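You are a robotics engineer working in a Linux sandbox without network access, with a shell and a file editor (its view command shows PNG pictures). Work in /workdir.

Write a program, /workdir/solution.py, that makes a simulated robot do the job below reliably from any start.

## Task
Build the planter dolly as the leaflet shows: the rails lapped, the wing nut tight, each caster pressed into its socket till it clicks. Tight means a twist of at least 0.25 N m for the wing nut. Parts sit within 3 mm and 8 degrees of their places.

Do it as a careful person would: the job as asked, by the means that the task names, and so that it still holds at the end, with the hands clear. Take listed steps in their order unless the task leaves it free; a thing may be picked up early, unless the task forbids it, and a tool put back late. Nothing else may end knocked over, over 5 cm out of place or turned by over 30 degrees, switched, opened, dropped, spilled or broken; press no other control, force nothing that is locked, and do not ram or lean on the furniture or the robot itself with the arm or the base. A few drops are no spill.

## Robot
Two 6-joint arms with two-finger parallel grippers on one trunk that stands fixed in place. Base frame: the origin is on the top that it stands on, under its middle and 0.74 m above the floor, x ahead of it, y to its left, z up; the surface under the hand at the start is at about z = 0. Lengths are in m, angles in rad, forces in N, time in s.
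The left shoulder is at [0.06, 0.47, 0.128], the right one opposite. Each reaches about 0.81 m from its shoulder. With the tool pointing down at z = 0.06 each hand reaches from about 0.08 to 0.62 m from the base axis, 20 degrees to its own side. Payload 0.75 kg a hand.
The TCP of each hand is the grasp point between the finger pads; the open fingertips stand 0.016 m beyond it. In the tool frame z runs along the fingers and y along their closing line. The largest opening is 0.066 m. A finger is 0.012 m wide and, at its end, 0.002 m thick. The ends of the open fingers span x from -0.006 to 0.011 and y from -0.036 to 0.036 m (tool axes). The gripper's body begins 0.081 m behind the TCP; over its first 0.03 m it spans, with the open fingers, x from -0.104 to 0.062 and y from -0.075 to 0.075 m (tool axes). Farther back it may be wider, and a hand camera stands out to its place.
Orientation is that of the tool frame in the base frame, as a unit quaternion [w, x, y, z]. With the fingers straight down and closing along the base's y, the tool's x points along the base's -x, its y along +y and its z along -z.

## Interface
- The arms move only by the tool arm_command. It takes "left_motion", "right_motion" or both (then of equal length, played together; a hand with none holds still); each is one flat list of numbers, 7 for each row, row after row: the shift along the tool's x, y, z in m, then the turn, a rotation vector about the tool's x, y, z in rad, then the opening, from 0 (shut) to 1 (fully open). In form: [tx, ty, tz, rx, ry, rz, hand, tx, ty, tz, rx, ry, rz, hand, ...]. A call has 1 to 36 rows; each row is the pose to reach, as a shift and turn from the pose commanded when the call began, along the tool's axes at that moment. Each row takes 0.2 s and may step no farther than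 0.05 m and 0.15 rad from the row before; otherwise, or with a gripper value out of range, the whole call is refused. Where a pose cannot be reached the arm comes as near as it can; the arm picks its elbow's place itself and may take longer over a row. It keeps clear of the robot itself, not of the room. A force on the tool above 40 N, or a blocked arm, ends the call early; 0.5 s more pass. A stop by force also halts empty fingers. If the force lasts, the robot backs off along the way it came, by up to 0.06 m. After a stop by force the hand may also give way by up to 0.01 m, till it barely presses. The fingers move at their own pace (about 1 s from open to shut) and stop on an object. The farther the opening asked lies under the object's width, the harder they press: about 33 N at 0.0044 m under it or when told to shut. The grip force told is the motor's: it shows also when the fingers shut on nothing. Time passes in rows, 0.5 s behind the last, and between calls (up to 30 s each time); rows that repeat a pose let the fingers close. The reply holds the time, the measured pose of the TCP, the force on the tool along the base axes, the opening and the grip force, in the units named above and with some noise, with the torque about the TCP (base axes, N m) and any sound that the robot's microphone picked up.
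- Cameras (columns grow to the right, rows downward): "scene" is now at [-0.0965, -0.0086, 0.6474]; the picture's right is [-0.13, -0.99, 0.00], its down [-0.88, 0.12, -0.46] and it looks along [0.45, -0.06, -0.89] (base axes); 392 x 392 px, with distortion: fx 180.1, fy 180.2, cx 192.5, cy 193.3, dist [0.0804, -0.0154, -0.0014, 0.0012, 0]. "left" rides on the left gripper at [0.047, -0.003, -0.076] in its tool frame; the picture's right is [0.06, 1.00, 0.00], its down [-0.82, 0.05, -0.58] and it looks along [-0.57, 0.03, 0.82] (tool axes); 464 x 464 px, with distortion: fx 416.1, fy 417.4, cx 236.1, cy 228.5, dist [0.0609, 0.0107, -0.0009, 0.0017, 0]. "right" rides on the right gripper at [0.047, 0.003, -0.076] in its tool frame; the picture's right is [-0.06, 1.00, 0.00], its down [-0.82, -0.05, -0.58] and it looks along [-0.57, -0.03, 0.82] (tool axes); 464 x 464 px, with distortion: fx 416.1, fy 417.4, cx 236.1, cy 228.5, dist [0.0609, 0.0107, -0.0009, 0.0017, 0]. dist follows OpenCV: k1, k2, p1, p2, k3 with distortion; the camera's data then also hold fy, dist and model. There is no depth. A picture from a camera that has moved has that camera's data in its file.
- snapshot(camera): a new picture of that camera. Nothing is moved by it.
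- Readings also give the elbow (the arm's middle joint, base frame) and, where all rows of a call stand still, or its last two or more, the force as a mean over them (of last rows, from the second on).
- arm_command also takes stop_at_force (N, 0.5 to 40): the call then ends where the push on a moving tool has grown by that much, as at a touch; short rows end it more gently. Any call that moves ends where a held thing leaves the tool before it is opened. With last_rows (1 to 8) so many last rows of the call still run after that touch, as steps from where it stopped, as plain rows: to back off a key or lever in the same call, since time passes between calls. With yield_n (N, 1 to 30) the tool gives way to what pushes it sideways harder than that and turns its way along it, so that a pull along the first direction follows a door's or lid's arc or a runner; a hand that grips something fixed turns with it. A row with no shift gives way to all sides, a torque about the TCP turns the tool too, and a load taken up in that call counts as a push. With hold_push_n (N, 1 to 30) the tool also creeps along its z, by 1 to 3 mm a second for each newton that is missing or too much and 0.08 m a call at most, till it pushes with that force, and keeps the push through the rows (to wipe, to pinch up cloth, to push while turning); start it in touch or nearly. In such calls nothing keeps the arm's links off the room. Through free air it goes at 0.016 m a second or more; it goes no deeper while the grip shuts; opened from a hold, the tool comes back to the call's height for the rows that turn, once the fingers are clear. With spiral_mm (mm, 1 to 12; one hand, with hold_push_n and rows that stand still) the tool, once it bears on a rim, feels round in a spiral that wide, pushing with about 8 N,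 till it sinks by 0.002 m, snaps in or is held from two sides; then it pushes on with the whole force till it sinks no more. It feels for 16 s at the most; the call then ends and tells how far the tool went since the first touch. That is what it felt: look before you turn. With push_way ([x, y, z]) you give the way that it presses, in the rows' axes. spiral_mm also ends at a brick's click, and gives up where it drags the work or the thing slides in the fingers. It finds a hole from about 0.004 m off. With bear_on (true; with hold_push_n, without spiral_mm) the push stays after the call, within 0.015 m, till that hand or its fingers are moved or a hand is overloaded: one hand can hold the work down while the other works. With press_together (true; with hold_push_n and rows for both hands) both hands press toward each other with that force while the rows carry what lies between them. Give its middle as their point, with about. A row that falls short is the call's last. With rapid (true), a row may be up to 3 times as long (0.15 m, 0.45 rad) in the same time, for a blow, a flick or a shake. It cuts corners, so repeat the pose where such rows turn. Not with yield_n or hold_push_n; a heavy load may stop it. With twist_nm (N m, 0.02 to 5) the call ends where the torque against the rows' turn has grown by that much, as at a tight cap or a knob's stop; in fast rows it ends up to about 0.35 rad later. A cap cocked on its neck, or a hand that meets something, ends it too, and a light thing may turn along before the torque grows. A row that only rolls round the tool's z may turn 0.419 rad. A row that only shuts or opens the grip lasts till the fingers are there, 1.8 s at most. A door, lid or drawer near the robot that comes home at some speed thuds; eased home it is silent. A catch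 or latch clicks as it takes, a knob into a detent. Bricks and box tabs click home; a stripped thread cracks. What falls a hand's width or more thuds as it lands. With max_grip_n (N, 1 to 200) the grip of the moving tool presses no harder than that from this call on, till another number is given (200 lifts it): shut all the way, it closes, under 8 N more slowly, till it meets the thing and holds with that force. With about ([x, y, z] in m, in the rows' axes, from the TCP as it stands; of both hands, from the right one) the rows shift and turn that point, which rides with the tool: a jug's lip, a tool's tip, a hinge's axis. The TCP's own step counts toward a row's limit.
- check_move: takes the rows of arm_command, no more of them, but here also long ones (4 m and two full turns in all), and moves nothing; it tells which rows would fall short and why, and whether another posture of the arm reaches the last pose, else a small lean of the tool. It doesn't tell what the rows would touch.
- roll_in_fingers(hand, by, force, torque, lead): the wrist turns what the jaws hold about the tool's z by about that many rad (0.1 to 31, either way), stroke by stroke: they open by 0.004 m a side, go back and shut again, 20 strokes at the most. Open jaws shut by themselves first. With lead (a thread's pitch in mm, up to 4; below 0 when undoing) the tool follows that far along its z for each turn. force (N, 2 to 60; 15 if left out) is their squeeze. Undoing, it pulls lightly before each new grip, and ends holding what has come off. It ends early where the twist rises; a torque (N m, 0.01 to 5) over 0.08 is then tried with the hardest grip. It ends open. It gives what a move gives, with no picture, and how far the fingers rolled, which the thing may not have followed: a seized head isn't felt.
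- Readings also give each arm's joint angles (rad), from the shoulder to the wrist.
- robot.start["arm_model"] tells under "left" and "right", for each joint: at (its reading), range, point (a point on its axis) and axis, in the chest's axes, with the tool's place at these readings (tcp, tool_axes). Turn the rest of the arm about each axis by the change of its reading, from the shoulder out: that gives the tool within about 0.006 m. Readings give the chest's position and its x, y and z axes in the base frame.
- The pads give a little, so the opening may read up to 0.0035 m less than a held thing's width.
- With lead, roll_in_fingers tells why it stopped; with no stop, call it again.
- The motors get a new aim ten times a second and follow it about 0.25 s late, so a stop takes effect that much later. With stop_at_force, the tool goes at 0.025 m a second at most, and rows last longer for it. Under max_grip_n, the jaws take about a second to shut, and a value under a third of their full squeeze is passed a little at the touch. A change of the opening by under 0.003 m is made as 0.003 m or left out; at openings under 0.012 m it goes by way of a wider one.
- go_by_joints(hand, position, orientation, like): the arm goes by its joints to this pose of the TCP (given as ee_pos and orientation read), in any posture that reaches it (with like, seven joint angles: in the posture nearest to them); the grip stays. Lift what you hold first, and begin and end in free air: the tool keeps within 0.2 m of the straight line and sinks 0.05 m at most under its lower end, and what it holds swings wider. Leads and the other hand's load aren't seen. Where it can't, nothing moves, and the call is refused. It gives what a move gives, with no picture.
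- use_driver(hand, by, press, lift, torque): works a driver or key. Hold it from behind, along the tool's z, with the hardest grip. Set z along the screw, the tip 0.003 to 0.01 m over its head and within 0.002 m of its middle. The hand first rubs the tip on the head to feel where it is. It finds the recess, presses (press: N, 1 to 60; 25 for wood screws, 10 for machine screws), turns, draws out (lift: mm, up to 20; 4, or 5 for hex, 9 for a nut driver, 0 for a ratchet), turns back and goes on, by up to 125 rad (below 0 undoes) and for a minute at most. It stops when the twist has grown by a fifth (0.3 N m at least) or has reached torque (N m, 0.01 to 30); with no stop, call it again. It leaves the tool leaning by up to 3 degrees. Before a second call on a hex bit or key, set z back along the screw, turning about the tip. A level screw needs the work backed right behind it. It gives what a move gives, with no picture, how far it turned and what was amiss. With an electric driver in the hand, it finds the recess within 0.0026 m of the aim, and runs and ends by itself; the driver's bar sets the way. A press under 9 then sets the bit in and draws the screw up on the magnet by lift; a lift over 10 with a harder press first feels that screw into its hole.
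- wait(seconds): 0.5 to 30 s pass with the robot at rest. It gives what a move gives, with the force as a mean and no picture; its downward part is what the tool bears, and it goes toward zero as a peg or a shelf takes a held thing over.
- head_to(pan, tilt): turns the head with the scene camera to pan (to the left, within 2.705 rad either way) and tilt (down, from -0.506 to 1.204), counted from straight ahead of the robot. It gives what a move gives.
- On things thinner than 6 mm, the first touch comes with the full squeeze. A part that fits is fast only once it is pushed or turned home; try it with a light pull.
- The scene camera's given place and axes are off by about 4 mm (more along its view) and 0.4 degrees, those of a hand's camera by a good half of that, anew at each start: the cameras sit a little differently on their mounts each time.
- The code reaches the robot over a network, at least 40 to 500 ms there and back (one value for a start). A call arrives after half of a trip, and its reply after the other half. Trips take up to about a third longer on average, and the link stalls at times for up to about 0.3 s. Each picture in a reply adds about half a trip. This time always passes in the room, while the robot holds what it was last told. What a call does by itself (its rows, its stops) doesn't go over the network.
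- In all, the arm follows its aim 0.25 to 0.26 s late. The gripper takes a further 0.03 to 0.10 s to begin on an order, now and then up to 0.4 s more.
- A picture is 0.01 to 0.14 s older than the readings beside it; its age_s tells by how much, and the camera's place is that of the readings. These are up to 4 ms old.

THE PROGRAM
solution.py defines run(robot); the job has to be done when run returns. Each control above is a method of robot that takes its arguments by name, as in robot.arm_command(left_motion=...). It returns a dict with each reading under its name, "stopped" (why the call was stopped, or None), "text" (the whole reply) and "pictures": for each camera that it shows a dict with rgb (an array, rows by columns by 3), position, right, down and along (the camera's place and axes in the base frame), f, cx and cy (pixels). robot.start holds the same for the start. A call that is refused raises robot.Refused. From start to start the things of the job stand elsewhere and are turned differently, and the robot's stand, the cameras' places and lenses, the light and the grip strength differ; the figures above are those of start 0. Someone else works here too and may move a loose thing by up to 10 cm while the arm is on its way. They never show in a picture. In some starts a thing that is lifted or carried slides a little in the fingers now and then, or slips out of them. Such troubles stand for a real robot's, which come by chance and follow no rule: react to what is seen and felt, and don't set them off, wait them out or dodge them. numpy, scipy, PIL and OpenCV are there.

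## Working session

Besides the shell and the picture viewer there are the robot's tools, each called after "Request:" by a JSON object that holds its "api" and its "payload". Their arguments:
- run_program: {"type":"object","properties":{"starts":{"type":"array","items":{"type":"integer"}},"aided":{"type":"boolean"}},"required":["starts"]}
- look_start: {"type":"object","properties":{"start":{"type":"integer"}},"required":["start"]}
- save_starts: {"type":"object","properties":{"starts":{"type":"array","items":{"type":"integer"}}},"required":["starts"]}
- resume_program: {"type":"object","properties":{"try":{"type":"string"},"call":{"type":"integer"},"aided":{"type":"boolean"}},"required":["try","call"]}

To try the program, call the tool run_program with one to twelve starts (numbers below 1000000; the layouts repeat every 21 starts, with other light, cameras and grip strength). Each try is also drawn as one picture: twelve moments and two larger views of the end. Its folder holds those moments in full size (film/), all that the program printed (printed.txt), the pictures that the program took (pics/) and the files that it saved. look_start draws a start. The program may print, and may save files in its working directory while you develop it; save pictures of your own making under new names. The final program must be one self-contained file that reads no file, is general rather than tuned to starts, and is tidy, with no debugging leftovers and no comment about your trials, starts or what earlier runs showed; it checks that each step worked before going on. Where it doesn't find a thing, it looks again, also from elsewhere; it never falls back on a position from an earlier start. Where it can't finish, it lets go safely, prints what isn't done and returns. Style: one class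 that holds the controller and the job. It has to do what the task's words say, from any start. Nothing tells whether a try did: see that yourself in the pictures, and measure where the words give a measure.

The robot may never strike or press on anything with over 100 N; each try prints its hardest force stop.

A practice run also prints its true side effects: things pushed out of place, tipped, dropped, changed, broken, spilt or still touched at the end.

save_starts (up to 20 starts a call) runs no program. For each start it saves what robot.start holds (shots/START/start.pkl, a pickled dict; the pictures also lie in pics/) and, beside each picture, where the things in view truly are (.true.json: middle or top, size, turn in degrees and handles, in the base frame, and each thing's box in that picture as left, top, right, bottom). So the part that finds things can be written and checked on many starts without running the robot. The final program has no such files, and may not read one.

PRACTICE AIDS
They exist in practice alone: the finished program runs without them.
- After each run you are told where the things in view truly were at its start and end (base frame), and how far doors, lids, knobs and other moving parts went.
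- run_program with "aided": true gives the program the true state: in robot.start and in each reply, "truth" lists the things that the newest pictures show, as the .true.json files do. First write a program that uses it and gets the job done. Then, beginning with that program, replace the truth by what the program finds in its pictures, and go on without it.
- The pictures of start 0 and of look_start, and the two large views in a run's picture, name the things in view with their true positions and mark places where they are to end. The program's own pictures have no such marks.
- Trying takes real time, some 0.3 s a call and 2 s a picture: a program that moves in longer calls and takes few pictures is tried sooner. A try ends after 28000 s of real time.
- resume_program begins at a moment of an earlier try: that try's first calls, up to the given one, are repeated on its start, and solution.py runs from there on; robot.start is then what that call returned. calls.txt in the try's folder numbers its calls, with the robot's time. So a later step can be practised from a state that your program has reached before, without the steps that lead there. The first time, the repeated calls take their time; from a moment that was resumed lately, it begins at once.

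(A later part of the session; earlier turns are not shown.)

```bash
cd /workdir; cat src/30_*.py src/32_*.py src/34_*.py
```

```text
# ---------------------------------------------------------------- pictures

def undistorted(picture):
    """A picture as a pinhole camera would see it, with its colour gradients."""
    height, width = picture['rgb'].shape[:2]
    f, cx, cy = picture['f'], picture['cx'], picture['cy']
    lens = np.array([[f, 0, cx], [0, picture.get('fy', f), cy], [0, 0, 1]])
    pinhole = np.array([[f, 0, cx], [0, f, cy], [0, 0, 1]])
    xs, ys = cv2.initUndistortRectifyMap(lens, np.array(picture.get('dist', [0] * 5), float), None, pinhole,
                                         (width, height), cv2.CV_32FC1)
    rgb = cv2.remap(picture['rgb'], xs, ys, cv2.INTER_CUBIC, borderMode=cv2.BORDER_REPLICATE)
    red, green, blue = cv2.split(cv2.GaussianBlur(np.sqrt(rgb.astype(np.float32) + 8) * 16, (0, 0), 0.7))
    colour = np.dstack([(red + green + blue) * 0.233, (red - blue) * 1.3, (green - (red + blue) / 2) * 1.3])
    left, _, right = np.linalg.svd(np.array([picture['right'], picture['down'], picture['along']]).T)
    return Record(rgb=rgb, f=f, centre=np.array([cx, cy]), pinhole=pinhole,
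                  pose=frame(left @ right, picture['position']),
                  free=(xs > 1) & (ys > 1) & (xs < width - 2) & (ys < height - 2),
                  gx=cv2.Sobel(colour, cv2.CV_32F, 1, 0, scale=1 / 8),
                  gy=cv2.Sobel(colour, cv2.CV_32F, 0, 1, scale=1 / 8))


def project(view, points):
    """Pixels of points given in the camera's frame."""
    return points[..., :2] / np.maximum(points[..., 2:], 0.01) * view.f + view.centre


def rays(view, pixels):
    return np.c_[(pixels - view.centre) / view.f, np.ones(len(pixels))]


def onto_table(camera, directions, height=0.0):
    directions = directions @ camera[:3, :3].T
    return camera[:3, 3] + directions * (height - camera[2, 3]) / np.minimum(directions[:, 2:], -1e-3)


def in_picture(view, points):
    """Which of these points, given in the camera's frame, fall on the picture's free part."""
    columns, rows = np.rint(project(view, points)).astype(int).T
    height, width = view.free.shape
    inside = (points[:, 2] > 0.02) & (columns >= 0) & (rows >= 0) & (columns < width) & (rows < height)
    inside[inside] = view.free[rows[inside], columns[inside]]
    return inside


def silhouette(view, solids, pose):
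    """The pixels that these solids cover; pose is in the camera's frame."""
    mask = np.zeros(view.free.shape, np.uint8)
    for part in solids:
        corners = apply(pose, part.corners)
        if corners[:, 2].max() > 0.01:
            outline = cv2.convexHull(project(view, corners).clip(-2e4, 2e4).astype(np.float32))
            cv2.fillConvexPoly(mask, np.rint(outline).astype(np.int32), 1)
    return mask


def disc(radius):
    return cv2.getStructuringElement(cv2.MORPH_ELLIPSE, (2 * radius + 1, 2 * radius + 1))


# ---------------------------------------------------------------- fitting shapes to edges

def hidden(solids, eye, points):
    """Which points the solids hide from the eye."""
    covered = np.zeros(len(points), bool)
    sight = points - eye
    length = np.einsum('ij,ij->i', sight, sight)
    for part in solids:
        nearest = eye + sight * np.clip(sight @ (part.middle - eye) / length, 0, 1)[:, None]
        close = np.flatnonzero(~covered & (np.linalg.norm(nearest - part.middle, axis=1) < part.radius))
        if len(close):
            room = -0.12 * MM - (part.planes[:, :3] @ eye + part.planes[:, 3])
            rate = sight[close] @ part.planes[:, :3].T
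            rate[np.abs(rate) < 1e-12] = 1e-12
            crossing = room / rate
            enters, leaves = np.where(rate < 0, crossing, 0).max(1), np.where(rate > 0, crossing, 1).min(1)
            covered[close] = enters.clip(0) < leaves.clip(None, 1)
    return covered


def edge_samples(model, pose, view, others=(), spacing=5.0):
    """Points along the edges that this view shows of a shape: place, pixel, normal in the picture, weight."""
    seen = inverse(view.pose) @ pose
    eye = inverse(seen)[:3, 3]
    left, right = (np.einsum('ij,ij->i', n, eye - model.start) > 0 for n in (model.left, model.right))
    weight = np.where(left != right, 1.0, left * model.crease)
    start, end, weight = model.start[weight > 0], model.end[weight > 0], weight[weight > 0]
    steps = np.linalg.norm(project(view, apply(seen, start)) - project(view, apply(seen, end)), axis=1) / spacing
    count = np.ceil(steps).clip(1, 150).astype(int)
    edge = np.repeat(np.arange(len(count)), count)
    share = (np.arange(len(edge)) - (np.cumsum(count) - count)[edge] + 0.5) / count[edge]
    points = start[edge] + (end - start)[edge] * share[:, None]
    keep = in_picture(view, apply(seen, points))
    keep[keep] = ~hidden(model.solids, eye, points[keep])
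    for other in others:
        into = inverse(other.pose) @ pose
        keep[keep] = ~hidden(other.kind.shape.solids, apply(into, eye), apply(into, points[keep]))
    places = apply(seen, points[keep])
    along = (end - start)[edge[keep]] @ seen[:3, :3].T
    tangent = unit(along[:, :2] * places[:, 2:] - places[:, :2] * along[:, 2:])
    return Record(places=places, pixels=project(view, places), normals=np.c_[-tangent[:, 1], tangent[:, 0]],
                  weights=(weight * np.minimum(steps / count, 1))[edge[keep]])


def nearest_edges(view, samples, reach):
    """For each sample: how many pixels along its normal the likeliest edge lies, and how clear it is."""
    steps = np.arange(-reach - 1, reach + 2)
    grid = (samples.pixels[:, None] + samples.normals[:, None] * steps[:, None]).astype(np.float32)
    gx, gy = (cv2.remap(g, grid, None, cv2.INTER_LINEAR) for g in (view.gx, view.gy))
    across = ((gx * samples.normals[:, 0, None, None] + gy * samples.normals[:, 1, None, None]) ** 2).sum(2)
    strength = np.sqrt(across) * (across / ((gx * gx + gy * gy).sum(2) + 1e-3)) ** 2
    middle = strength[:, 1:-1]
    peaks = (middle >= strength[:, :-2]) & (middle > strength[:, 2:]) & (middle > 1.2)
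    merit = peaks * middle / (middle + 5) * np.exp(-0.5 * (steps[1:-1] / (0.7 * reach)) ** 2)
    best, each = merit.argmax(1), np.arange(len(merit))
    before, top, after = (strength[each, best + k] for k in range(3))
    between = np.clip(0.5 * (before - after) / np.minimum(before - 2 * top + after, -1e-6), -0.5, 0.5)
    return steps[best + 1] + between, np.where(merit[each, best] > 0, top / (top + 5), 0)


def fit(model, pose, views, axes, spread, others=(), reaches=(10, 7, 5, 4, 3, 2, 2)):
    """Moves a shape onto the edges in these views. spread: how far it may shift and turn about the given axes.

    Returns its pose, the share of its outline that lies on edges (score), that share for the direction in
    the axes' x-y plane that is least well borne out (weakest), and the outline's length (seen).
    """
    local, prior, twist = inverse(axes) @ pose, np.diag(1 / np.square(spread)), np.zeros(6)
    for reach in reaches:
        rows = []
        for view in views:
            samples = edge_samples(model, pose, view, others)
            if len(samples.weights):
                into = inverse(axes) @ view.pose
                pull = np.c_[samples.normals * view.f, -(samples.normals * (samples.pixels - view.centre)).sum(1)]
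                pull = pull / samples.places[:, 2:] @ into[:3, :3].T
                lever = apply(into, samples.places) - twist[:3]
                rows.append(np.c_[pull, np.cross(lever, pull), samples.weights,
                                  np.transpose(nearest_edges(view, samples, reach))])
        if sum(map(len, rows)) < 8:
            return Record(pose=pose, score=0.0, weakest=0.0, seen=0.0)
        rows = np.concatenate(rows)
        slope, (weight, offset, clarity), step = rows[:, :6], rows[:, 6:].T, np.zeros(6)
        for _ in range(4):
            trust = weight * clarity / (1 + ((offset - slope @ step) / (0.25 * reach)) ** 2) ** 2 / (0.4 * reach) ** 2
            step = np.linalg.solve(slope.T @ (slope * trust[:, None]) + prior,
                                   slope.T @ (trust * offset) - prior @ twist)
        twist += step
        pose = axes @ from_twist(twist) @ local
    on_edge = weight * clarity * np.exp(-0.5 * (offset - slope @ step) ** 2)
    ways = np.square(unit(slope[:, :2]) @ np.array([rz(a * DEG)[0, :2] for a in range(0, 180, 5)]).T) ** 2
    return Record(pose=pose, score=on_edge.sum() / weight.sum(), seen=weight.sum(),
                  weakest=(on_edge @ ways / (weight @ ways + 1)).min())


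# ---------------------------------------------------------------- calibrating on the table's specks

# An arm's correction: its six joint offsets, the twist of its camera's mount, the twist of its base.
CORRECTION_SPREAD = np.array([15, 10, 10, 45, 30, 55, 2, 2, 3, 4, 4, 4, 5, 5, 2, 6, 6, 0.1]) / 1000


def tint(view):
    """How much warmer than the blue table top each pixel is, as log(red / blue) and log(red / green)."""
    red, green, blue = cv2.split(np.log(cv2.GaussianBlur(view.rgb.astype(np.float32), (0, 0), 0.8) + 8))
    warmth, redness = red - blue, red - green
    table = view.free & (np.abs(warmth - np.percentile(warmth[view.free], 20)) < 0.1)
    return warmth - np.median(warmth[table]), redness - np.median(redness[table])


def table_to_picture(view, origin, cell, height=0.0):
    """The homography from a grid on a level plane (rows along x, columns along y) into the picture."""
    grid = np.array([[0, cell, origin[0]], [cell, 0, origin[1]], [0, 0, height], [0, 0, 1]])
    return view.pinhole @ inverse(view.pose)[:3] @ grid


def find_specks(view, size=520, half=18):
    """The clearest light specks on the table: the ray to each, and the pattern round it seen from above."""
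    warmth = tint(view)[0]
    bare = cv2.medianBlur((warmth < 0.13).astype(np.uint8), 11) & view.free & (warmth < 0.5)
    origin = onto_table(view.pose, np.array([[0.0, 0.0, 1.0]]))[0, :2] - size * MM / 2
    homography = table_to_picture(view, origin, MM)
    flat, bare = (cv2.warpPerspective(np.float32(layer), homography, (size, size),
                                      flags=cv2.INTER_LINEAR | cv2.WARP_INVERSE_MAP)
                  for layer in (warmth, cv2.erode(bare.astype(np.uint8), disc(4))))
    fine, coarse = (cv2.GaussianBlur(flat * bare, (0, 0), s) / (cv2.GaussianBlur(bare, (0, 0), s) + 1e-3)
                    for s in (1.3, 7))
    pattern = (fine - coarse) * bare
    peaks = (pattern >= cv2.dilate(pattern, disc(4))) & (cv2.erode(bare, disc(4)) > 0.99)
    rows, columns = np.nonzero(peaks[half:-half, half:-half])
    best = np.argsort(-pattern[rows + half, columns + half])[:120]
    offsets = np.arange(-half, half + 1, 2)
    window = np.exp(-0.5 * (offsets[:, None] ** 2 + offsets ** 2) / (0.6 * half) ** 2)
    pattern = np.tanh(pattern / 0.04)
    patches = [(pattern[r:r + 2 * half + 1:2, c:c + 2 * half + 1:2] * window).ravel()
               for r, c in zip(rows[best], columns[best])]
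    pixels = np.c_[columns[best] + half, rows[best] + half, np.ones(len(best))] @ homography.T
    return Record(rays=rays(view, pixels[:, :2] / pixels[:, 2:]),
                  patterns=unit(np.reshape(patches, (len(best), window.size))))


def base_error(hand, correction):
    return frame(place=SHOULDER[hand]) @ from_twist(correction[12:]) @ frame(place=-SHOULDER[hand])


def camera_pose(view, correction):
    """Where a hand camera truly was."""
    tool = base_error(view.hand, correction) @ forward(view.hand, view.q + correction[:6])
    return tool @ view.mount @ from_twist(correction[6:12])


def matching_specks(views, reach, likeness):
    """The specks that two views share: (first view, second view, rays in the first, rays in the second)."""
    places = [onto_table(view.pose, view.specks.rays)[:, :2] for view in views]
    matches = []
    for (i, first), (j, second) in itertools.combinations(enumerate(views), 2):
        near = np.linalg.norm(places[i][:, None] - places[j], axis=2) < reach
        alike = first.specks.patterns @ second.specks.patterns.T * near
        if alike.size:
            a, b = np.nonzero((alike > likeness) & (alike >= alike.max(0)) & (alike >= alike.max(1)[:, None]))
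            if len(a) >= 4:
                matches.append((i, j, first.specks.rays[a], second.specks.rays[b]))
    return matches


def adjusted(views, matches, corrections, scales):
    """The corrections of both arms that bring matching specks together, and what is left between them."""
    def misses(values):
        cameras = [camera_pose(view, values.reshape(2, -1)[HANDS.index(view.hand)]) for view in views]
        return np.concatenate([(onto_table(cameras[i], a) - onto_table(cameras[j], b))[:, :2]
                               / (cameras[i][2, 3] + cameras[j][2, 3]) * 0.7 for i, j, a, b in matches])

    values = np.concatenate([corrections[hand] for hand in HANDS])
    prior = np.diag(1 / np.tile(CORRECTION_SPREAD, 2) ** 2)
    for scale in scales:
        miss = misses(values)
        slope = np.array([(misses(values + step) - miss).ravel() for step in np.eye(len(values)) * 1e-5]).T / 1e-5
        trust = np.repeat(1 / (1 + (miss ** 2).sum(1) / scale ** 2) ** 2, 2) / scale ** 2
        values -= np.linalg.solve(slope.T @ (slope * trust[:, None]) + prior,
                                  slope.T @ (trust * miss.ravel()) + prior @ values)
    return dict(zip(HANDS, values.reshape(2, -1))), np.linalg.norm(misses(values), axis=1)


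# ---------------------------------------------------------------- finding things

WORK_AREA = np.array([[-0.04, -0.76], [0.76, 0.76]])
CLOSE_SPREAD = (0.004, 0.004, 0.0002, 0.001, 0.001, 0.04)
FLAT_SPREAD, FREE_SPREAD = (0.01, 0.01, 0.0006, 0.003, 0.003, 0.2), (0.008, 0.008, 0.008, 0.25, 0.25, 0.2)


def classify(view):
    """Adds to the view which pixels may show the table, grey parts, wood or an orange socket."""
    warmth, redness = tint(view)
    brightest = view.rgb.max(2)
    glare = brightest > 245
    orange = (warmth > np.where(glare, 0.75, 0.85)) & (redness > np.where(glare, 0.33, 0.47))
    wood = (warmth > np.where(glare, 0.18, 0.4)) & ((warmth < 1.1) | (redness < np.where(glare, 0.45, 0.62)))
    view.colours = {TABLE: warmth < 0.13, GREY: (warmth >= 0.13) & (warmth < 0.42), WOOD: wood, ORANGE: orange}
    view.hue = redness - 0.45 * warmth


def outline_in(view, item):
    return silhouette(view, item.kind.shape.solids, inverse(view.pose) @ item.pose)


def unexplained(view, things):
    """The weight of each pixel as a sign of something new: none where a known thing accounts for it."""
    weight = view.free.astype(np.float32)
    for item in things:
        covers = cv2.dilate(outline_in(view, item), disc(2)) > 0
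        if item.kind.colour is None or item.kind is LEAFLET:
            weight[covers] = 0
        else:
            weight[covers & view.colours[item.kind.colour]] = -0.3
    return np.where(view.free, weight, 0)


def overhead(views, weights, colour, height, area, cell):
    """Seen from above at this height: +1 where the views agree on the colour, -1 where none shows it."""
    size = np.ceil((area[1] - area[0]) / cell).astype(int)
    total = np.zeros((*size, 2), np.float32)
    for view, weight in zip(views, weights):
        layers = np.dstack([np.where(view.colours[colour], weight, -np.abs(weight)), np.abs(weight)])
        total += cv2.warpPerspective(layers, table_to_picture(view, area[0], cell, height), size[::-1],
                                     flags=cv2.INTER_LINEAR | cv2.WARP_INVERSE_MAP)
    return total[..., 0] / np.maximum(total[..., 1], 0.8)


def table_area(views):
    """The part of the work area that the table top covers."""
    bare = overhead(views, [np.float32(view.free) for view in views], TABLE, 0, WORK_AREA, 4 * MM) > 0.5
    columns = np.flatnonzero(bare.mean(0) > 0.15)[[0, -1]]
    return np.c_[WORK_AREA[:, 0], WORK_AREA[0, 1] + columns * 4 * MM]


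def footprint(model, pose, cell, half):
    """A shape seen from above, in a square of cells round the origin."""
    mask = np.zeros((2 * half + 1, 2 * half + 1), np.uint8)
    for part in model.solids:
        corners = (apply(pose, part.corners)[:, 1::-1] / cell + half) * 16
        cv2.fillConvexPoly(mask, cv2.convexHull(np.rint(corners).astype(np.int32)), 1, shift=4)
    return mask


def proposals(of_kind, views, weights, area, floor, count):
    """The poses, resting at the height floor, at which a kind's footprint best matches its colour."""
    model = of_kind.shape
    cell = max(1.5 * MM, model.radius / 38)
    half = math.ceil(model.radius / cell) + 4
    found = []
    for way in of_kind.rests:
        middle = apply(way.pose, model.middle)
        level = 0 if of_kind is LEAFLET else middle[2] * (1 if of_kind.colour == GREY else 1.5)
        signs = overhead(views, weights, of_kind.colour, floor + level, area, cell)
        if signs.max() < 0.3:
            continue
        yaws = np.linspace(0, way.period, max(1, round(way.period * model.radius / cell / 3)), endpoint=False)
        poses = [frame(rz(yaw)) @ shifted(way.pose, -middle * [1, 1, 0]) for yaw in yaws]
        best, choice = np.full(signs.shape, -1, np.float32), np.zeros(signs.shape, int)
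        for k, pose in enumerate(poses):
            inner = footprint(model, pose, cell, half)
            border = cv2.dilate(inner, disc(4)) - cv2.dilate(inner, disc(1))
            stamp = inner / inner.sum() - 0.35 * border / border.sum()
            match = cv2.filter2D(signs, -1, stamp, borderType=cv2.BORDER_CONSTANT)
            choice[match > best] = k
            best = np.maximum(best, match)
        for row, column in zip(*np.nonzero((best >= cv2.dilate(best, disc(3))) & (best > 0.3))):
            place = np.r_[area[0] + cell * np.array([row, column]), floor]
            found.append((best[row, column], shifted(poses[choice[row, column]], place)))
    return sorted(found, key=lambda pair: -pair[0])[:count]


def facing(views, item):
    """The views that show a good part of this thing, best first."""
    points = apply(item.pose, item.kind.shape.skin[::7])
    shares = [in_picture(view, apply(inverse(view.pose), points)).mean() for view in views]
    merit = [share / np.linalg.norm(view.pose[:3, 3] - middle_of(item)) for share, view in zip(shares, views)]
    return [views[k] for k in np.argsort(merit)[::-1] if shares[k] > 0.35 * max(shares) and shares[k] > 0.05]


def neighbours(item, things, reach=0.06):
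    return [other for other in things if other is not item and np.linalg.norm(middle_of(other) - middle_of(item))
            < other.kind.shape.radius + item.kind.shape.radius + reach]


def colour_match(item, views, weights):
    """The share of a thing's outline that has its colour in these views, and how well its hue suits it."""
    right = wrong = hue = 0
    for view, weight in zip(views, weights):
        inside = cv2.erode(outline_in(view, item), disc(1)) > 0
        hits = inside & view.colours[item.kind.colour] & (weight > 0)
        right, hue = right + hits.sum(), hue + view.hue[hits].sum()
        wrong += np.abs(weight[inside & ~hits]).sum()
    return right / (right + wrong + 20), item.kind.hue * hue / (right + 1)


def examined(item, views, things, weights):
    """Fits a proposed thing to the views and returns how well it is borne out by edges and colour."""
    chosen = facing(views, item)[:4]
    others = neighbours(item, things)
    flat = fit(item.kind.shape, item.pose, chosen, frame(place=middle_of(item)), FLAT_SPREAD, others)
    item.pose, score = flat.pose, flat.score
    if len(chosen) > 1 and item.kind is not LEAFLET:
        free = fit(item.kind.shape, item.pose, chosen, frame(place=middle_of(item)), FREE_SPREAD, others)
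        if free.score > score + 0.08 and apply(free.pose, item.kind.shape.corners)[:, 2].min() > -2 * MM:
            item.pose, score = free.pose, free.score - 0.04
    share, hue = colour_match(item, chosen, [w for view in chosen for v, w in zip(views, weights) if v is view])
    item.score, item.share = score, share
    return score * min(1.0, share / 0.7) ** 2 + hue


def discover(of_kind, wanted, views, things, area):
    """Looks in the views for up to so many things of one kind beside the known ones."""
    weights = [unexplained(view, things) for view in views]
    floors = [(area, 0.0)]
    if of_kind.colour != WOOD and of_kind is not LEAFLET:
        for item in things:
            corners = apply(item.pose, item.kind.shape.corners)
            span = np.array([corners.min(0)[:2] - 0.04, corners.max(0)[:2] + 0.04])
            if item.kind.colour == WOOD and (span[0] < area[1]).all() and (span[1] > area[0]).all():
                floors.append((span, item.pose[2, 3] + (36 if item.kind is CASTER_BLOCK else 26) * MM))
    places = sorted((pair for span, floor in floors for pair in proposals(of_kind, views, weights, span, floor, 12)),
                    key=lambda pair: -pair[0])
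    tried = [thing(of_kind, pose) for _, pose in places[:3 * wanted + 3]]
    merits = [examined(item, views, things, weights) for item in tried]
    found = []
    for k in np.argsort(merits)[::-1]:
        gaps = [np.linalg.norm(middle_of(tried[k]) - middle_of(other)) for other in found]
        print(of_kind.name, (middle_of(tried[k])*1000).round(), tried[k].pose[2,:3].round(2), 'match %.2f merit %.2f score %.2f share %.2f'%(places[k][0],merits[k],tried[k].score,tried[k].share)) if DEBUG else 0
        if merits[k] > 0.25 and len(found) < wanted and min(gaps, default=1) > 0.75 * of_kind.shape.radius:
            found.append(tried[k])
    return found


DEBUG=0
```

```bash
cd /workdir; cat src/40_*.py src/42_*.py src/50_*.py src/60_*.py
```

```text
# ---------------------------------------------------------------- the gripper's room

GRIPPER_BODY = gripper_body()
BODY_POINTS = skin(GRIPPER_BODY, 20 * MM)
SHUT_FINGER_POINTS = skin([finger_solid(1, 0)], 6 * MM)
BALL = solid(40 * unit(np.array([d for d in itertools.product((-1, 0, 1), repeat=3) if any(d)], float)) * 1.4)


def gripper_points(width):
    finger = SHUT_FINGER_POINTS + [0, width / 2, 0]
    return np.r_[finger, finger * [1, -1, 1], BODY_POINTS]


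def row_count(hand, start, end, stride):
    """How many rows a move between two sets of joint angles takes."""
    poses = [forward(hand, q) for q in np.linspace(start, end, 7)]
    distance, angle = np.max([apart(a, b) for a, b in itertools.pairwise(poses)], axis=0) * 6
    return max(1, math.ceil(max(distance / stride, angle / 0.135)))


# ---------------------------------------------------------------- grasps

FINGERTIP = 16 * MM
ACROSS_X, ACROSS_Y, ACROSS_Z = rz(-90 * DEG), np.eye(3), rx(90 * DEG)


def pinches(point, across, width, angles, reaches, pad=4, cost=0.0):
    """Tool poses in a part's frame that pinch it at a point (mm), closing along the y axis of the turn across.

    angles: how far the tool leans, about that axis, from pointing down that turn's z; reaches: how far the
    fingertips go past the point; pad: where the point lies along the tool's x.
    """
    grasps = []
    for angle, flip, reach in itertools.product(angles, (0, math.pi), reaches):
        turn = across @ ry(angle * DEG) @ TOOL_DOWN @ rz(flip)
        spot = np.array([pad * MM, 0, FINGERTIP - reach * MM])
        grasps.append(Record(pose=frame(turn, np.array(point) * MM - turn @ spot), spot=spot, width=width * MM,
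                             cost=cost + 0.1 * (max(reaches) - reach)))
    return grasps


def rail_grasps(places):
    """Across the rail; a grasp costs more the farther off the middle it is, or if the camera faces away from it."""
    grasps = []
    for x, side in itertools.product(places, (1, -1)):
        for grasp in pinches((side * x, 0, 13), ACROSS_Y, 45, range(-30, 31, 10), (9,), cost=x / 50):
            grasp.cost += 3.0 * (side * grasp.pose[0, 0] < 0)
            grasps.append(grasp)
    return grasps


def both_ways(*angles):
    return [sign * angle for angle in angles for sign in (1, -1)]


TIPPED = [0, *both_ways(20, 35, 40, 45, 50, 55, 60, 75, 90, 105, 120, 135, 160)]
STEEP = both_ways(70, 90, 110)
GRASPS = {
    BOLT_RAIL.name: rail_grasps((34, 50, 70)),
    CROSS_RAIL.name: rail_grasps((42, 55, 75)),
    SOCKET.name: pinches((0, 0, 26), ACROSS_X, 24, range(-180, 180, 10), (4.5,)),
    NUT.name: pinches((0, 0, 16.3), ACROSS_X, 41, TIPPED, (6, 4))
    + pinches((0, 0, 6.3), ACROSS_Z, 12.6, (0, 180), (3,), pad=4.75, cost=2),
    CASTER.name: pinches((12.5, 0, 35.5), ACROSS_X, 46, TIPPED, (9, 7))
    + pinches((12.5, 0, 35.5), ry(30 * DEG) @ ACROSS_X, 46, STEEP, (8,), cost=1)
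    + pinches((12.5, 0, 35.5), ry(60 * DEG) @ ACROSS_X, 46, STEEP, (8,), cost=1.5)
    + pinches((0, 0, -9), ACROSS_X, 6.6, both_ways(90), (6,), pad=4.75, cost=3),
}
NUT_TURNING = pinches((0, 0, 8), ACROSS_Y, 17.4, (0,), (4.5,), pad=0)
CASTER_PRESSING = pinches((0, 0, 19), ACROSS_Y, 24.6, (0,), (7,), pad=0)


def entry(tip, travel, safe):
    """How a part goes in (mm): its leading point's z, that point's way from mouth to seat, and how far it
    must be in before the hand may let go."""
    return Record(tip=np.array([0, 0, tip * MM]), travel=travel * MM, safe=safe * MM)


ENTRIES = {CROSS_RAIL.name: entry(13, 27, 5), NUT.name: entry(0, 14, 3), SOCKET.name: entry(0, 19, 5),
           CASTER.name: entry(-25.4, 25.4, 8)}


def spun(pose, count=24):
    """A pose turned in even steps about its own z."""
    return [pose @ frame(rz(k * 2 * math.pi / count)) for k in range(count)]


def same_looking(item):
    """The poses in which a part would look as it does now."""
    return spun(item.pose) if item.kind is SOCKET else [item.pose]


def strain(q):
    """How awkward a posture is: it grows near the joints' limits."""
    return 2 * np.exp(-np.minimum(q - JOINT_LOW, JOINT_HIGH - q) / 0.15).sum()


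JAW_GAP, BACK_OFF, HOVER = 7 * MM, 55 * MM, 45 * MM
SITE_MARGIN, LAYOVER_COST = 12 * MM, 3.0
LAPPED = frame(rz(90 * DEG))


class DollyBuilder:
    """The robot's controller, its picture of the table, and the job."""

    def __init__(self, robot):
        self.robot = robot
        self.arms = {hand: Record(play=np.zeros(6), opening=1.0, correction=np.zeros(18), base=np.eye(4),
                                  held=None, grasp=None, grip=None) for hand in HANDS}
        self.read(robot.start)
        for hand, arm in self.arms.items():
            arm.mount = inverse(forward(hand, arm.q)) @ undistorted(robot.start['pictures'][hand]).pose
        self.robot_parts = [thing(MAST, np.eye(4))]
        self.robot_parts += [thing(ARM_BASE, frame(place=SHOULDER[hand] * [1, 1, 0])) for hand in HANDS]
        self.things = [thing(UNSEEN, np.eye(4))]
        self.area = WORK_AREA
        self.site = None

    # ------------------------------------------------------------ moving

    def read(self, reply):
        self.reply = reply
        for hand, arm in self.arms.items():
            q = np.delete(reply[f'{hand}_joint angles'], 2) * READING_SIGN[hand]
            arm.q = nearby_joints(hand, q, frame(forward(hand, q)[:3, :3], reply[f'{hand}_ee_pos']))
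            arm.width = reply[f'{hand}_width']
        return reply

    def tool(self, hand, q=None):
        """The tool's true pose, now or at these joint readings."""
        arm = self.arms[hand]
        return arm.base @ forward(hand, (arm.q if q is None else q) + arm.correction[:6])

    def joints(self, hand, pose, spare=0.0):
        """The joint readings at which the tool truly has this pose; None if that is out of range."""
        arm = self.arms[hand]
        q = backward(hand, inverse(arm.base) @ pose)
        if q is None:
            return None
        q -= arm.correction[:6]
        return q if (q > JOINT_LOW + spare).all() and (q < JOINT_HIGH - spare).all() else None

    def send(self, hand, poses, **options):
        """Plays rows that are given as poses in the frame of the commanded tool."""
        arm = self.arms[hand]
        rows = [float(value) for pose in poses for value in (*to_twist(pose), arm.opening)]
        return self.read(self.robot.arm_command(**{f'{hand}_motion': rows}, **options))

    def follow(self, hand, path, stride=0.035, slack=1.0, **options):
        """Moves through joint waypoints, leading each joint by its sag and its friction. False if it was stopped."""
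        arm = self.arms[hand]
        q, command = arm.q, arm.q + sag(hand, arm.q) + arm.play
        origin, steps, play = command, [], arm.play
        for goal in path:
            ahead = np.where(np.abs(goal - q) > 0.001, JOINT_PLAY * np.sign(goal - q), play if steps else 0)
            ahead = play + (ahead - play) * slack
            start, end = q + sag(hand, q) + ahead, goal + sag(hand, goal) + ahead
            if np.abs(start - command).max() > 0.004:
                steps.append((start, q))
            count = row_count(hand, start, end, stride)
            steps += [(start + (end - start) * k / count, q + (goal - q) * k / count) for k in range(1, count + 1)]
            q, command, play = goal, end, ahead
        for first in range(0, len(steps), 36):
            chunk, into = steps[first:first + 36], inverse(forward(hand, origin))
            before = steps[max(first + len(chunk) - 3, 0)][1] if len(steps) > 3 else arm.q
            self.send(hand, [into @ forward(hand, row) for row, _ in chunk], **options)
            origin = chunk[-1][0]
            if self.reply['stopped']:
                arm.play = np.zeros(6)
                return False
        moved = np.abs(arm.q - before) > 0.0015
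        arm.play = np.where(moved & ((arm.q - before) * (q - before) > 0), JOINT_PLAY * np.sign(q - before),
                            np.clip(origin - arm.q - sag(hand, arm.q), -JOINT_PLAY, JOINT_PLAY))
        return True

    def line(self, hand, start, end, step=0.012):
        """Joint waypoints along a straight line between two tool poses; None if it leaves the arm's range."""
        twist = to_twist(inverse(start) @ end)
        count = math.ceil(max(np.linalg.norm(twist[:3]) / step, np.linalg.norm(twist[3:]) / 0.1, 1))
        path = [self.joints(hand, start @ from_twist(twist * k / count), -0.04) for k in range(1, count + 1)]
        return None if any(q is None for q in path) else path

    def glide(self, hand, pose, **options):
        path = self.line(hand, self.tool(hand), pose)
        if path is None:
            raise RuntimeError(f'the {hand} arm cannot move straight there')
        return self.follow(hand, path, **options)

    def nudge(self, hand, point, target, **options):
        """Brings a point of the tool frame a short way to the target with the wrist held still; returns its miss."""
        q = self.arms[hand].q.copy()
        _, points, axes = arm_chain(hand, q)
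        for _ in range(2):
            place = apply(self.tool(hand, q), point)
            q[:3] += np.linalg.solve(np.cross(axes[:3], place - points[:3]).T, target - place)
        self.follow(hand, [q], **options)
        return apply(self.tool(hand), point) - target

    def settle(self, hand, point, target, tolerance, tries=4):
        """Takes out what is left between a point of the tool frame and the target."""
        miss = apply(self.tool(hand), point) - target
        for _ in range(tries):
            if np.linalg.norm(miss * [1, 1, 0.6]) < tolerance:
                break
            miss = self.nudge(hand, point, target, slack=0.85)
            self.note('settle', miss * 1000)

    def ease(self, hand, height):
        """Raises the command of a blocked tool so that it bears on nothing any more."""
        self.send(hand, [frame(place=self.tool(hand)[2, :3] * height)])

    def set_opening(self, hand, opening, **options):
        self.arms[hand].opening = opening
        return self.send(hand, [np.eye(4)], **options)

    def terrain(self, without=()):
        return height_map([item for item in self.things + self.robot_parts
                           if not any(item is other for other in [*without, *(a.held for a in self.arms.values())])])

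    def moving_points(self, hand):
        """Points on the gripper and on what it holds, in the tool frame."""
        arm = self.arms[hand]
        points = gripper_points(arm.width)
        return np.r_[points, apply(arm.grip, arm.held.kind.shape.skin)] if arm.held else points

    def raised(self, hand, q, level, points):
        """Waypoints that lift the tool till its lowest point is at this level, drawing it in where the reach ends."""
        pose = self.tool(hand, q)
        rise = level - apply(pose, points)[:, 2].min()
        if rise < 3 * MM:
            return [q]
        inward = unit((SHOULDER[hand] - pose[:3, 3]) * [1, 1, 0])
        for pull in (0, 0.1, 0.25, 0.5, -0.25):
            path = self.line(hand, pose, shifted(pose, rise * (UP + pull * inward)), 0.03)
            if path:
                return [q, *path]
        return None

    def route(self, hand, goal, heights):
        """The lowest way to these joint angles that stays well clear of everything; None if there is none."""
        points, wide = self.moving_points(hand), widened(heights, 14 * MM)
        for level in (0.05, 0.08, 0.12, 0.16, 0.22):
            up, down = (self.raised(hand, q, level, points) for q in (self.arms[hand].q, goal))
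            if up and down:
                count = 2 * row_count(hand, up[-1], down[-1], 0.03)
                across = np.linspace(up[-1], down[-1], count + 1)
                if all(headroom(wide, apply(self.tool(hand, q), points)) > 14 * MM for q in across):
                    return up[1:] + down[::-1]
        return None

    def travel(self, hand, goal):
        """Brings the arm to these joint angles through free air, with the other arm out of the way."""
        for other in HANDS:
            if other != hand and self.tool(other)[1, 3] * SIDE[other] < 0.5:
                self.park(other)
        self.go(hand, goal)

    def go(self, hand, goal):
        heights = self.terrain()
        path = self.route(hand, goal, heights)
        if path is None:
            middle = self.joints(hand, frame(TOOL_DOWN, (0.28, 0.25 * SIDE[hand], 0.22)))
            detour = self.route(hand, middle, heights)
            path = detour and self.follow(hand, detour) and self.route(hand, goal, heights)
        if not path:
            raise RuntimeError(f'no free way for the {hand} arm')
        if not self.follow(hand, path):
            raise RuntimeError(f'the {hand} arm was stopped: {self.reply["stopped"]}')

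    def park(self, hand):
        self.go(hand, self.joints(hand, frame(rz(0.6 * SIDE[hand]) @ TOOL_DOWN, (0.28, 0.62 * SIDE[hand], 0.24))))

    # ------------------------------------------------------------ looking

    def look(self, hand):
        """A picture from this hand's camera, with the fingers and both arms masked out."""
        arm = self.arms[hand]
        view = undistorted(self.robot.snapshot(camera=hand)['pictures'][hand])
        view.hand, view.mount = hand, arm.mount
        view.q = nearby_joints(hand, arm.q, view.pose @ inverse(arm.mount))
        view.pose = camera_pose(view, arm.correction)
        view.tool = self.tool(hand, view.q)
        into = inverse(view.pose)
        fingers = silhouette(view, [finger_solid(side, arm.width) for side in (-1, 1)], into @ view.tool)
        covered = cv2.dilate(fingers, disc(4 if arm.correction.any() else 12))
        for other, state in self.arms.items():
            shoulder, _, elbow, wrist = arm_chain(other, state.q)[1][:4]
            links = [*np.linspace(shoulder, elbow, 8), *np.linspace(elbow, wrist, 8)[:3 if other == hand else 8]]
            for point in links:
                if apply(into, point)[2] > 0.08:
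                    covered |= silhouette(view, [BALL], into @ frame(place=point))
            if other != hand and apply(into, self.tool(other)[:3, 3])[2] > 0.05:
                parts = GRIPPER_BODY + [finger_solid(side, state.width) for side in (-1, 1)]
                covered |= silhouette(view, parts, into @ self.tool(other))
        view.free &= covered == 0
        classify(view)
        return view

    def viewpoints(self, hand, target, distances, leans, aim=(0, -0.08, 1)):
        """Joint angles from which the hand's camera looks at the target, at these slants and from all round."""
        arm = self.arms[hand]
        mount = arm.mount @ from_twist(arm.correction[6:12])
        sight = mount[:3, :3] @ unit(np.array(aim, float))
        found = []
        for distance, lean, yaw in itertools.product(distances, leans, np.arange(24) * 15 * DEG):
            turn = rz(yaw) @ ry(math.atan2(-sight[0], sight[2]) - lean) @ TOOL_DOWN
            q = self.joints(hand, frame(turn, target - turn @ (sight * distance + mount[:3, 3])), 0.08)
            if q is not None:
                found.append(q)
        return found

    def free_poses(self, hand, candidates, margin=20 * MM):
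        """Those of these joint angles at which the gripper has plenty of room."""
        wide, points = widened(self.terrain(), margin), self.moving_points(hand)
        return (q for q in candidates if headroom(wide, apply(self.tool(hand, q), points)) > margin)

    def scan(self, slant=0):
        """Pictures of the whole table, with the wrists turned a different way for each."""
        views = []
        for hand in HANDS:
            spots = [(0.5, 0.52), (0.4, 0.66), (0.3, 0.54), (0.19, 0.62), (0.14, 0.3), (0.3, 0.32), (0.48, 0.33),
                     (0.48, 0.09), (0.3, 0.1), (0.15, 0.1), (0.32, -0.06)]
            for k, (x, y) in enumerate(spots):
                wish = np.array([0.4, -0.4, 0])[(k + slant) % 3], np.array([0, 1.5, 2.6, -1.5])[(k + slant) % 4]
                options = self.viewpoints(hand, np.array([x, y * SIDE[hand], 0]), (0.4, 0.35), (0, 12 * DEG, 24 * DEG))
                options.sort(key=lambda q: 2 * abs(q[3] - wish[0]) + abs(q[5] - wish[1] * SIDE[hand]))
                q = next(self.free_poses(hand, options), None)
                if q is not None:
                    self.travel(hand, q)
                    views.append(self.look(hand))
        return views

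    def calibrate(self, views):
        """Finds each arm's joint offsets and camera mount, and puts the views where they truly were."""
        corrections = {hand: arm.correction for hand, arm in self.arms.items()}
        for reach, likeness, scales in ((0.09, 0.6, (30, 20, 12, 8, 5, 3, 2)), (0.006, 0.6, (2, 1.5, 1.5))):
            for view in views:
                view.specks = find_specks(view)
            matches = matching_specks(views, reach, likeness)
            if not matches:
                return False
            corrections, misses = adjusted(views, matches, corrections, np.array(scales) * MM)
            for view in views:
                view.pose = camera_pose(view, corrections[view.hand])
        for hand, arm in self.arms.items():
            arm.correction, arm.base = corrections[hand], base_error(hand, corrections[hand])
        return (misses < 2 * MM).sum() > 300

    def survey(self):
        """Calibrates the arms and finds every thing on the table."""
        views = []
        for slant in range(3):
            views += self.scan(slant)
            if not self.calibrate(views):
                continue
            self.area, found = table_area(views), []
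            for of_kind in KINDS:
                found += discover(of_kind, of_kind.count, views, found + self.robot_parts, self.area)
            if all(sum(item.kind is k for item in found) == k.count for k in KINDS):
                self.things = found
                return
        raise RuntimeError('not every part could be found')

    def visible_share(self, hand, q, points, besides):
        """How many of these points the hand's camera would see at these joint angles."""
        arm, tool = self.arms[hand], self.tool(hand, q)
        camera = tool @ arm.mount
        places = apply(inverse(camera), points)
        seen = (np.abs(places[:, :2]) < 0.48 * places[:, 2:]).all(1)
        blockers = [([finger_solid(side, arm.width - 3 * MM) for side in (-1, 1)], tool)]
        blockers += [(item.kind.shape.solids, tool @ arm.grip if item is arm.held else item.pose)
                     for item in self.things if item is not besides]
        for solids, pose in blockers:
            seen &= ~hidden(solids, apply(inverse(pose), camera[:3, 3]), apply(inverse(pose), points))
        return seen.mean()

    def located(self, item, view, spread, centre=None):
        """A thing's pose as a close view shows it; None if it is not about where it is believed to be."""
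        others = neighbours(item, self.things, 0.15)
        axes = frame(place=middle_of(item) if centre is None else centre)
        found = fit(item.kind.shape, item.pose, [view], axes, spread, others, (16, 12, 8, 6, 4, 3, 3))
        share = colour_match(thing(item.kind, found.pose), [view], [unexplained(view, others).clip(0)])[0]
        self.note('sighted', item, view, found, share)
        return found.pose if found.score > 0.28 and found.weakest > 0.15 and share > 0.45 else None

    def confirm(self, item, view, centre=None):
        """Checks that a thing is still in its place and refines its pose; the dolly moves as one."""
        pose = self.located(item, view, CLOSE_SPREAD, centre)
        if pose is None:
            raise RuntimeError(f'the {item.kind.name} is not where it was')
        centre = middle_of(item) if centre is None else centre
        change = pose @ inverse(item.pose)
        slide = frame(rz(heading(change)), apply(change, centre) * [1, 1, 0]) @ frame(place=-centre * [1, 1, 0])
        for other in self.things:
            if other is item or (item.built and other.built):
                other.pose = slide @ other.pose

    def check_grip(self, hand, view):
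        """Checks by the jaws' width and by sight that the hand has its part, and measures how it sits."""
        arm = self.arms[hand]
        if abs(arm.width - arm.grasp.width) > 5 * MM:
            raise RuntimeError(f'the {arm.held.kind.name} slipped out of the fingers')
        axes = view.tool @ frame(place=arm.grasp.spot)
        spread = (0.004, 0.001, 0.004, 0.02, 0.12, 0.02)
        found = fit(arm.held.kind.shape, view.tool @ arm.grip, [view], axes, spread, (), (20, 14, 10, 7, 5, 4, 3, 3))
        self.note('held', arm.held, view, found, to_twist(inverse(axes) @ found.pose @ inverse(view.tool @ arm.grip) @ axes))
        if found.score > 0.25:
            arm.grip = inverse(view.tool) @ found.pose
        arm.held.pose = view.tool @ arm.grip

    def note(self, *a):
        pass
```

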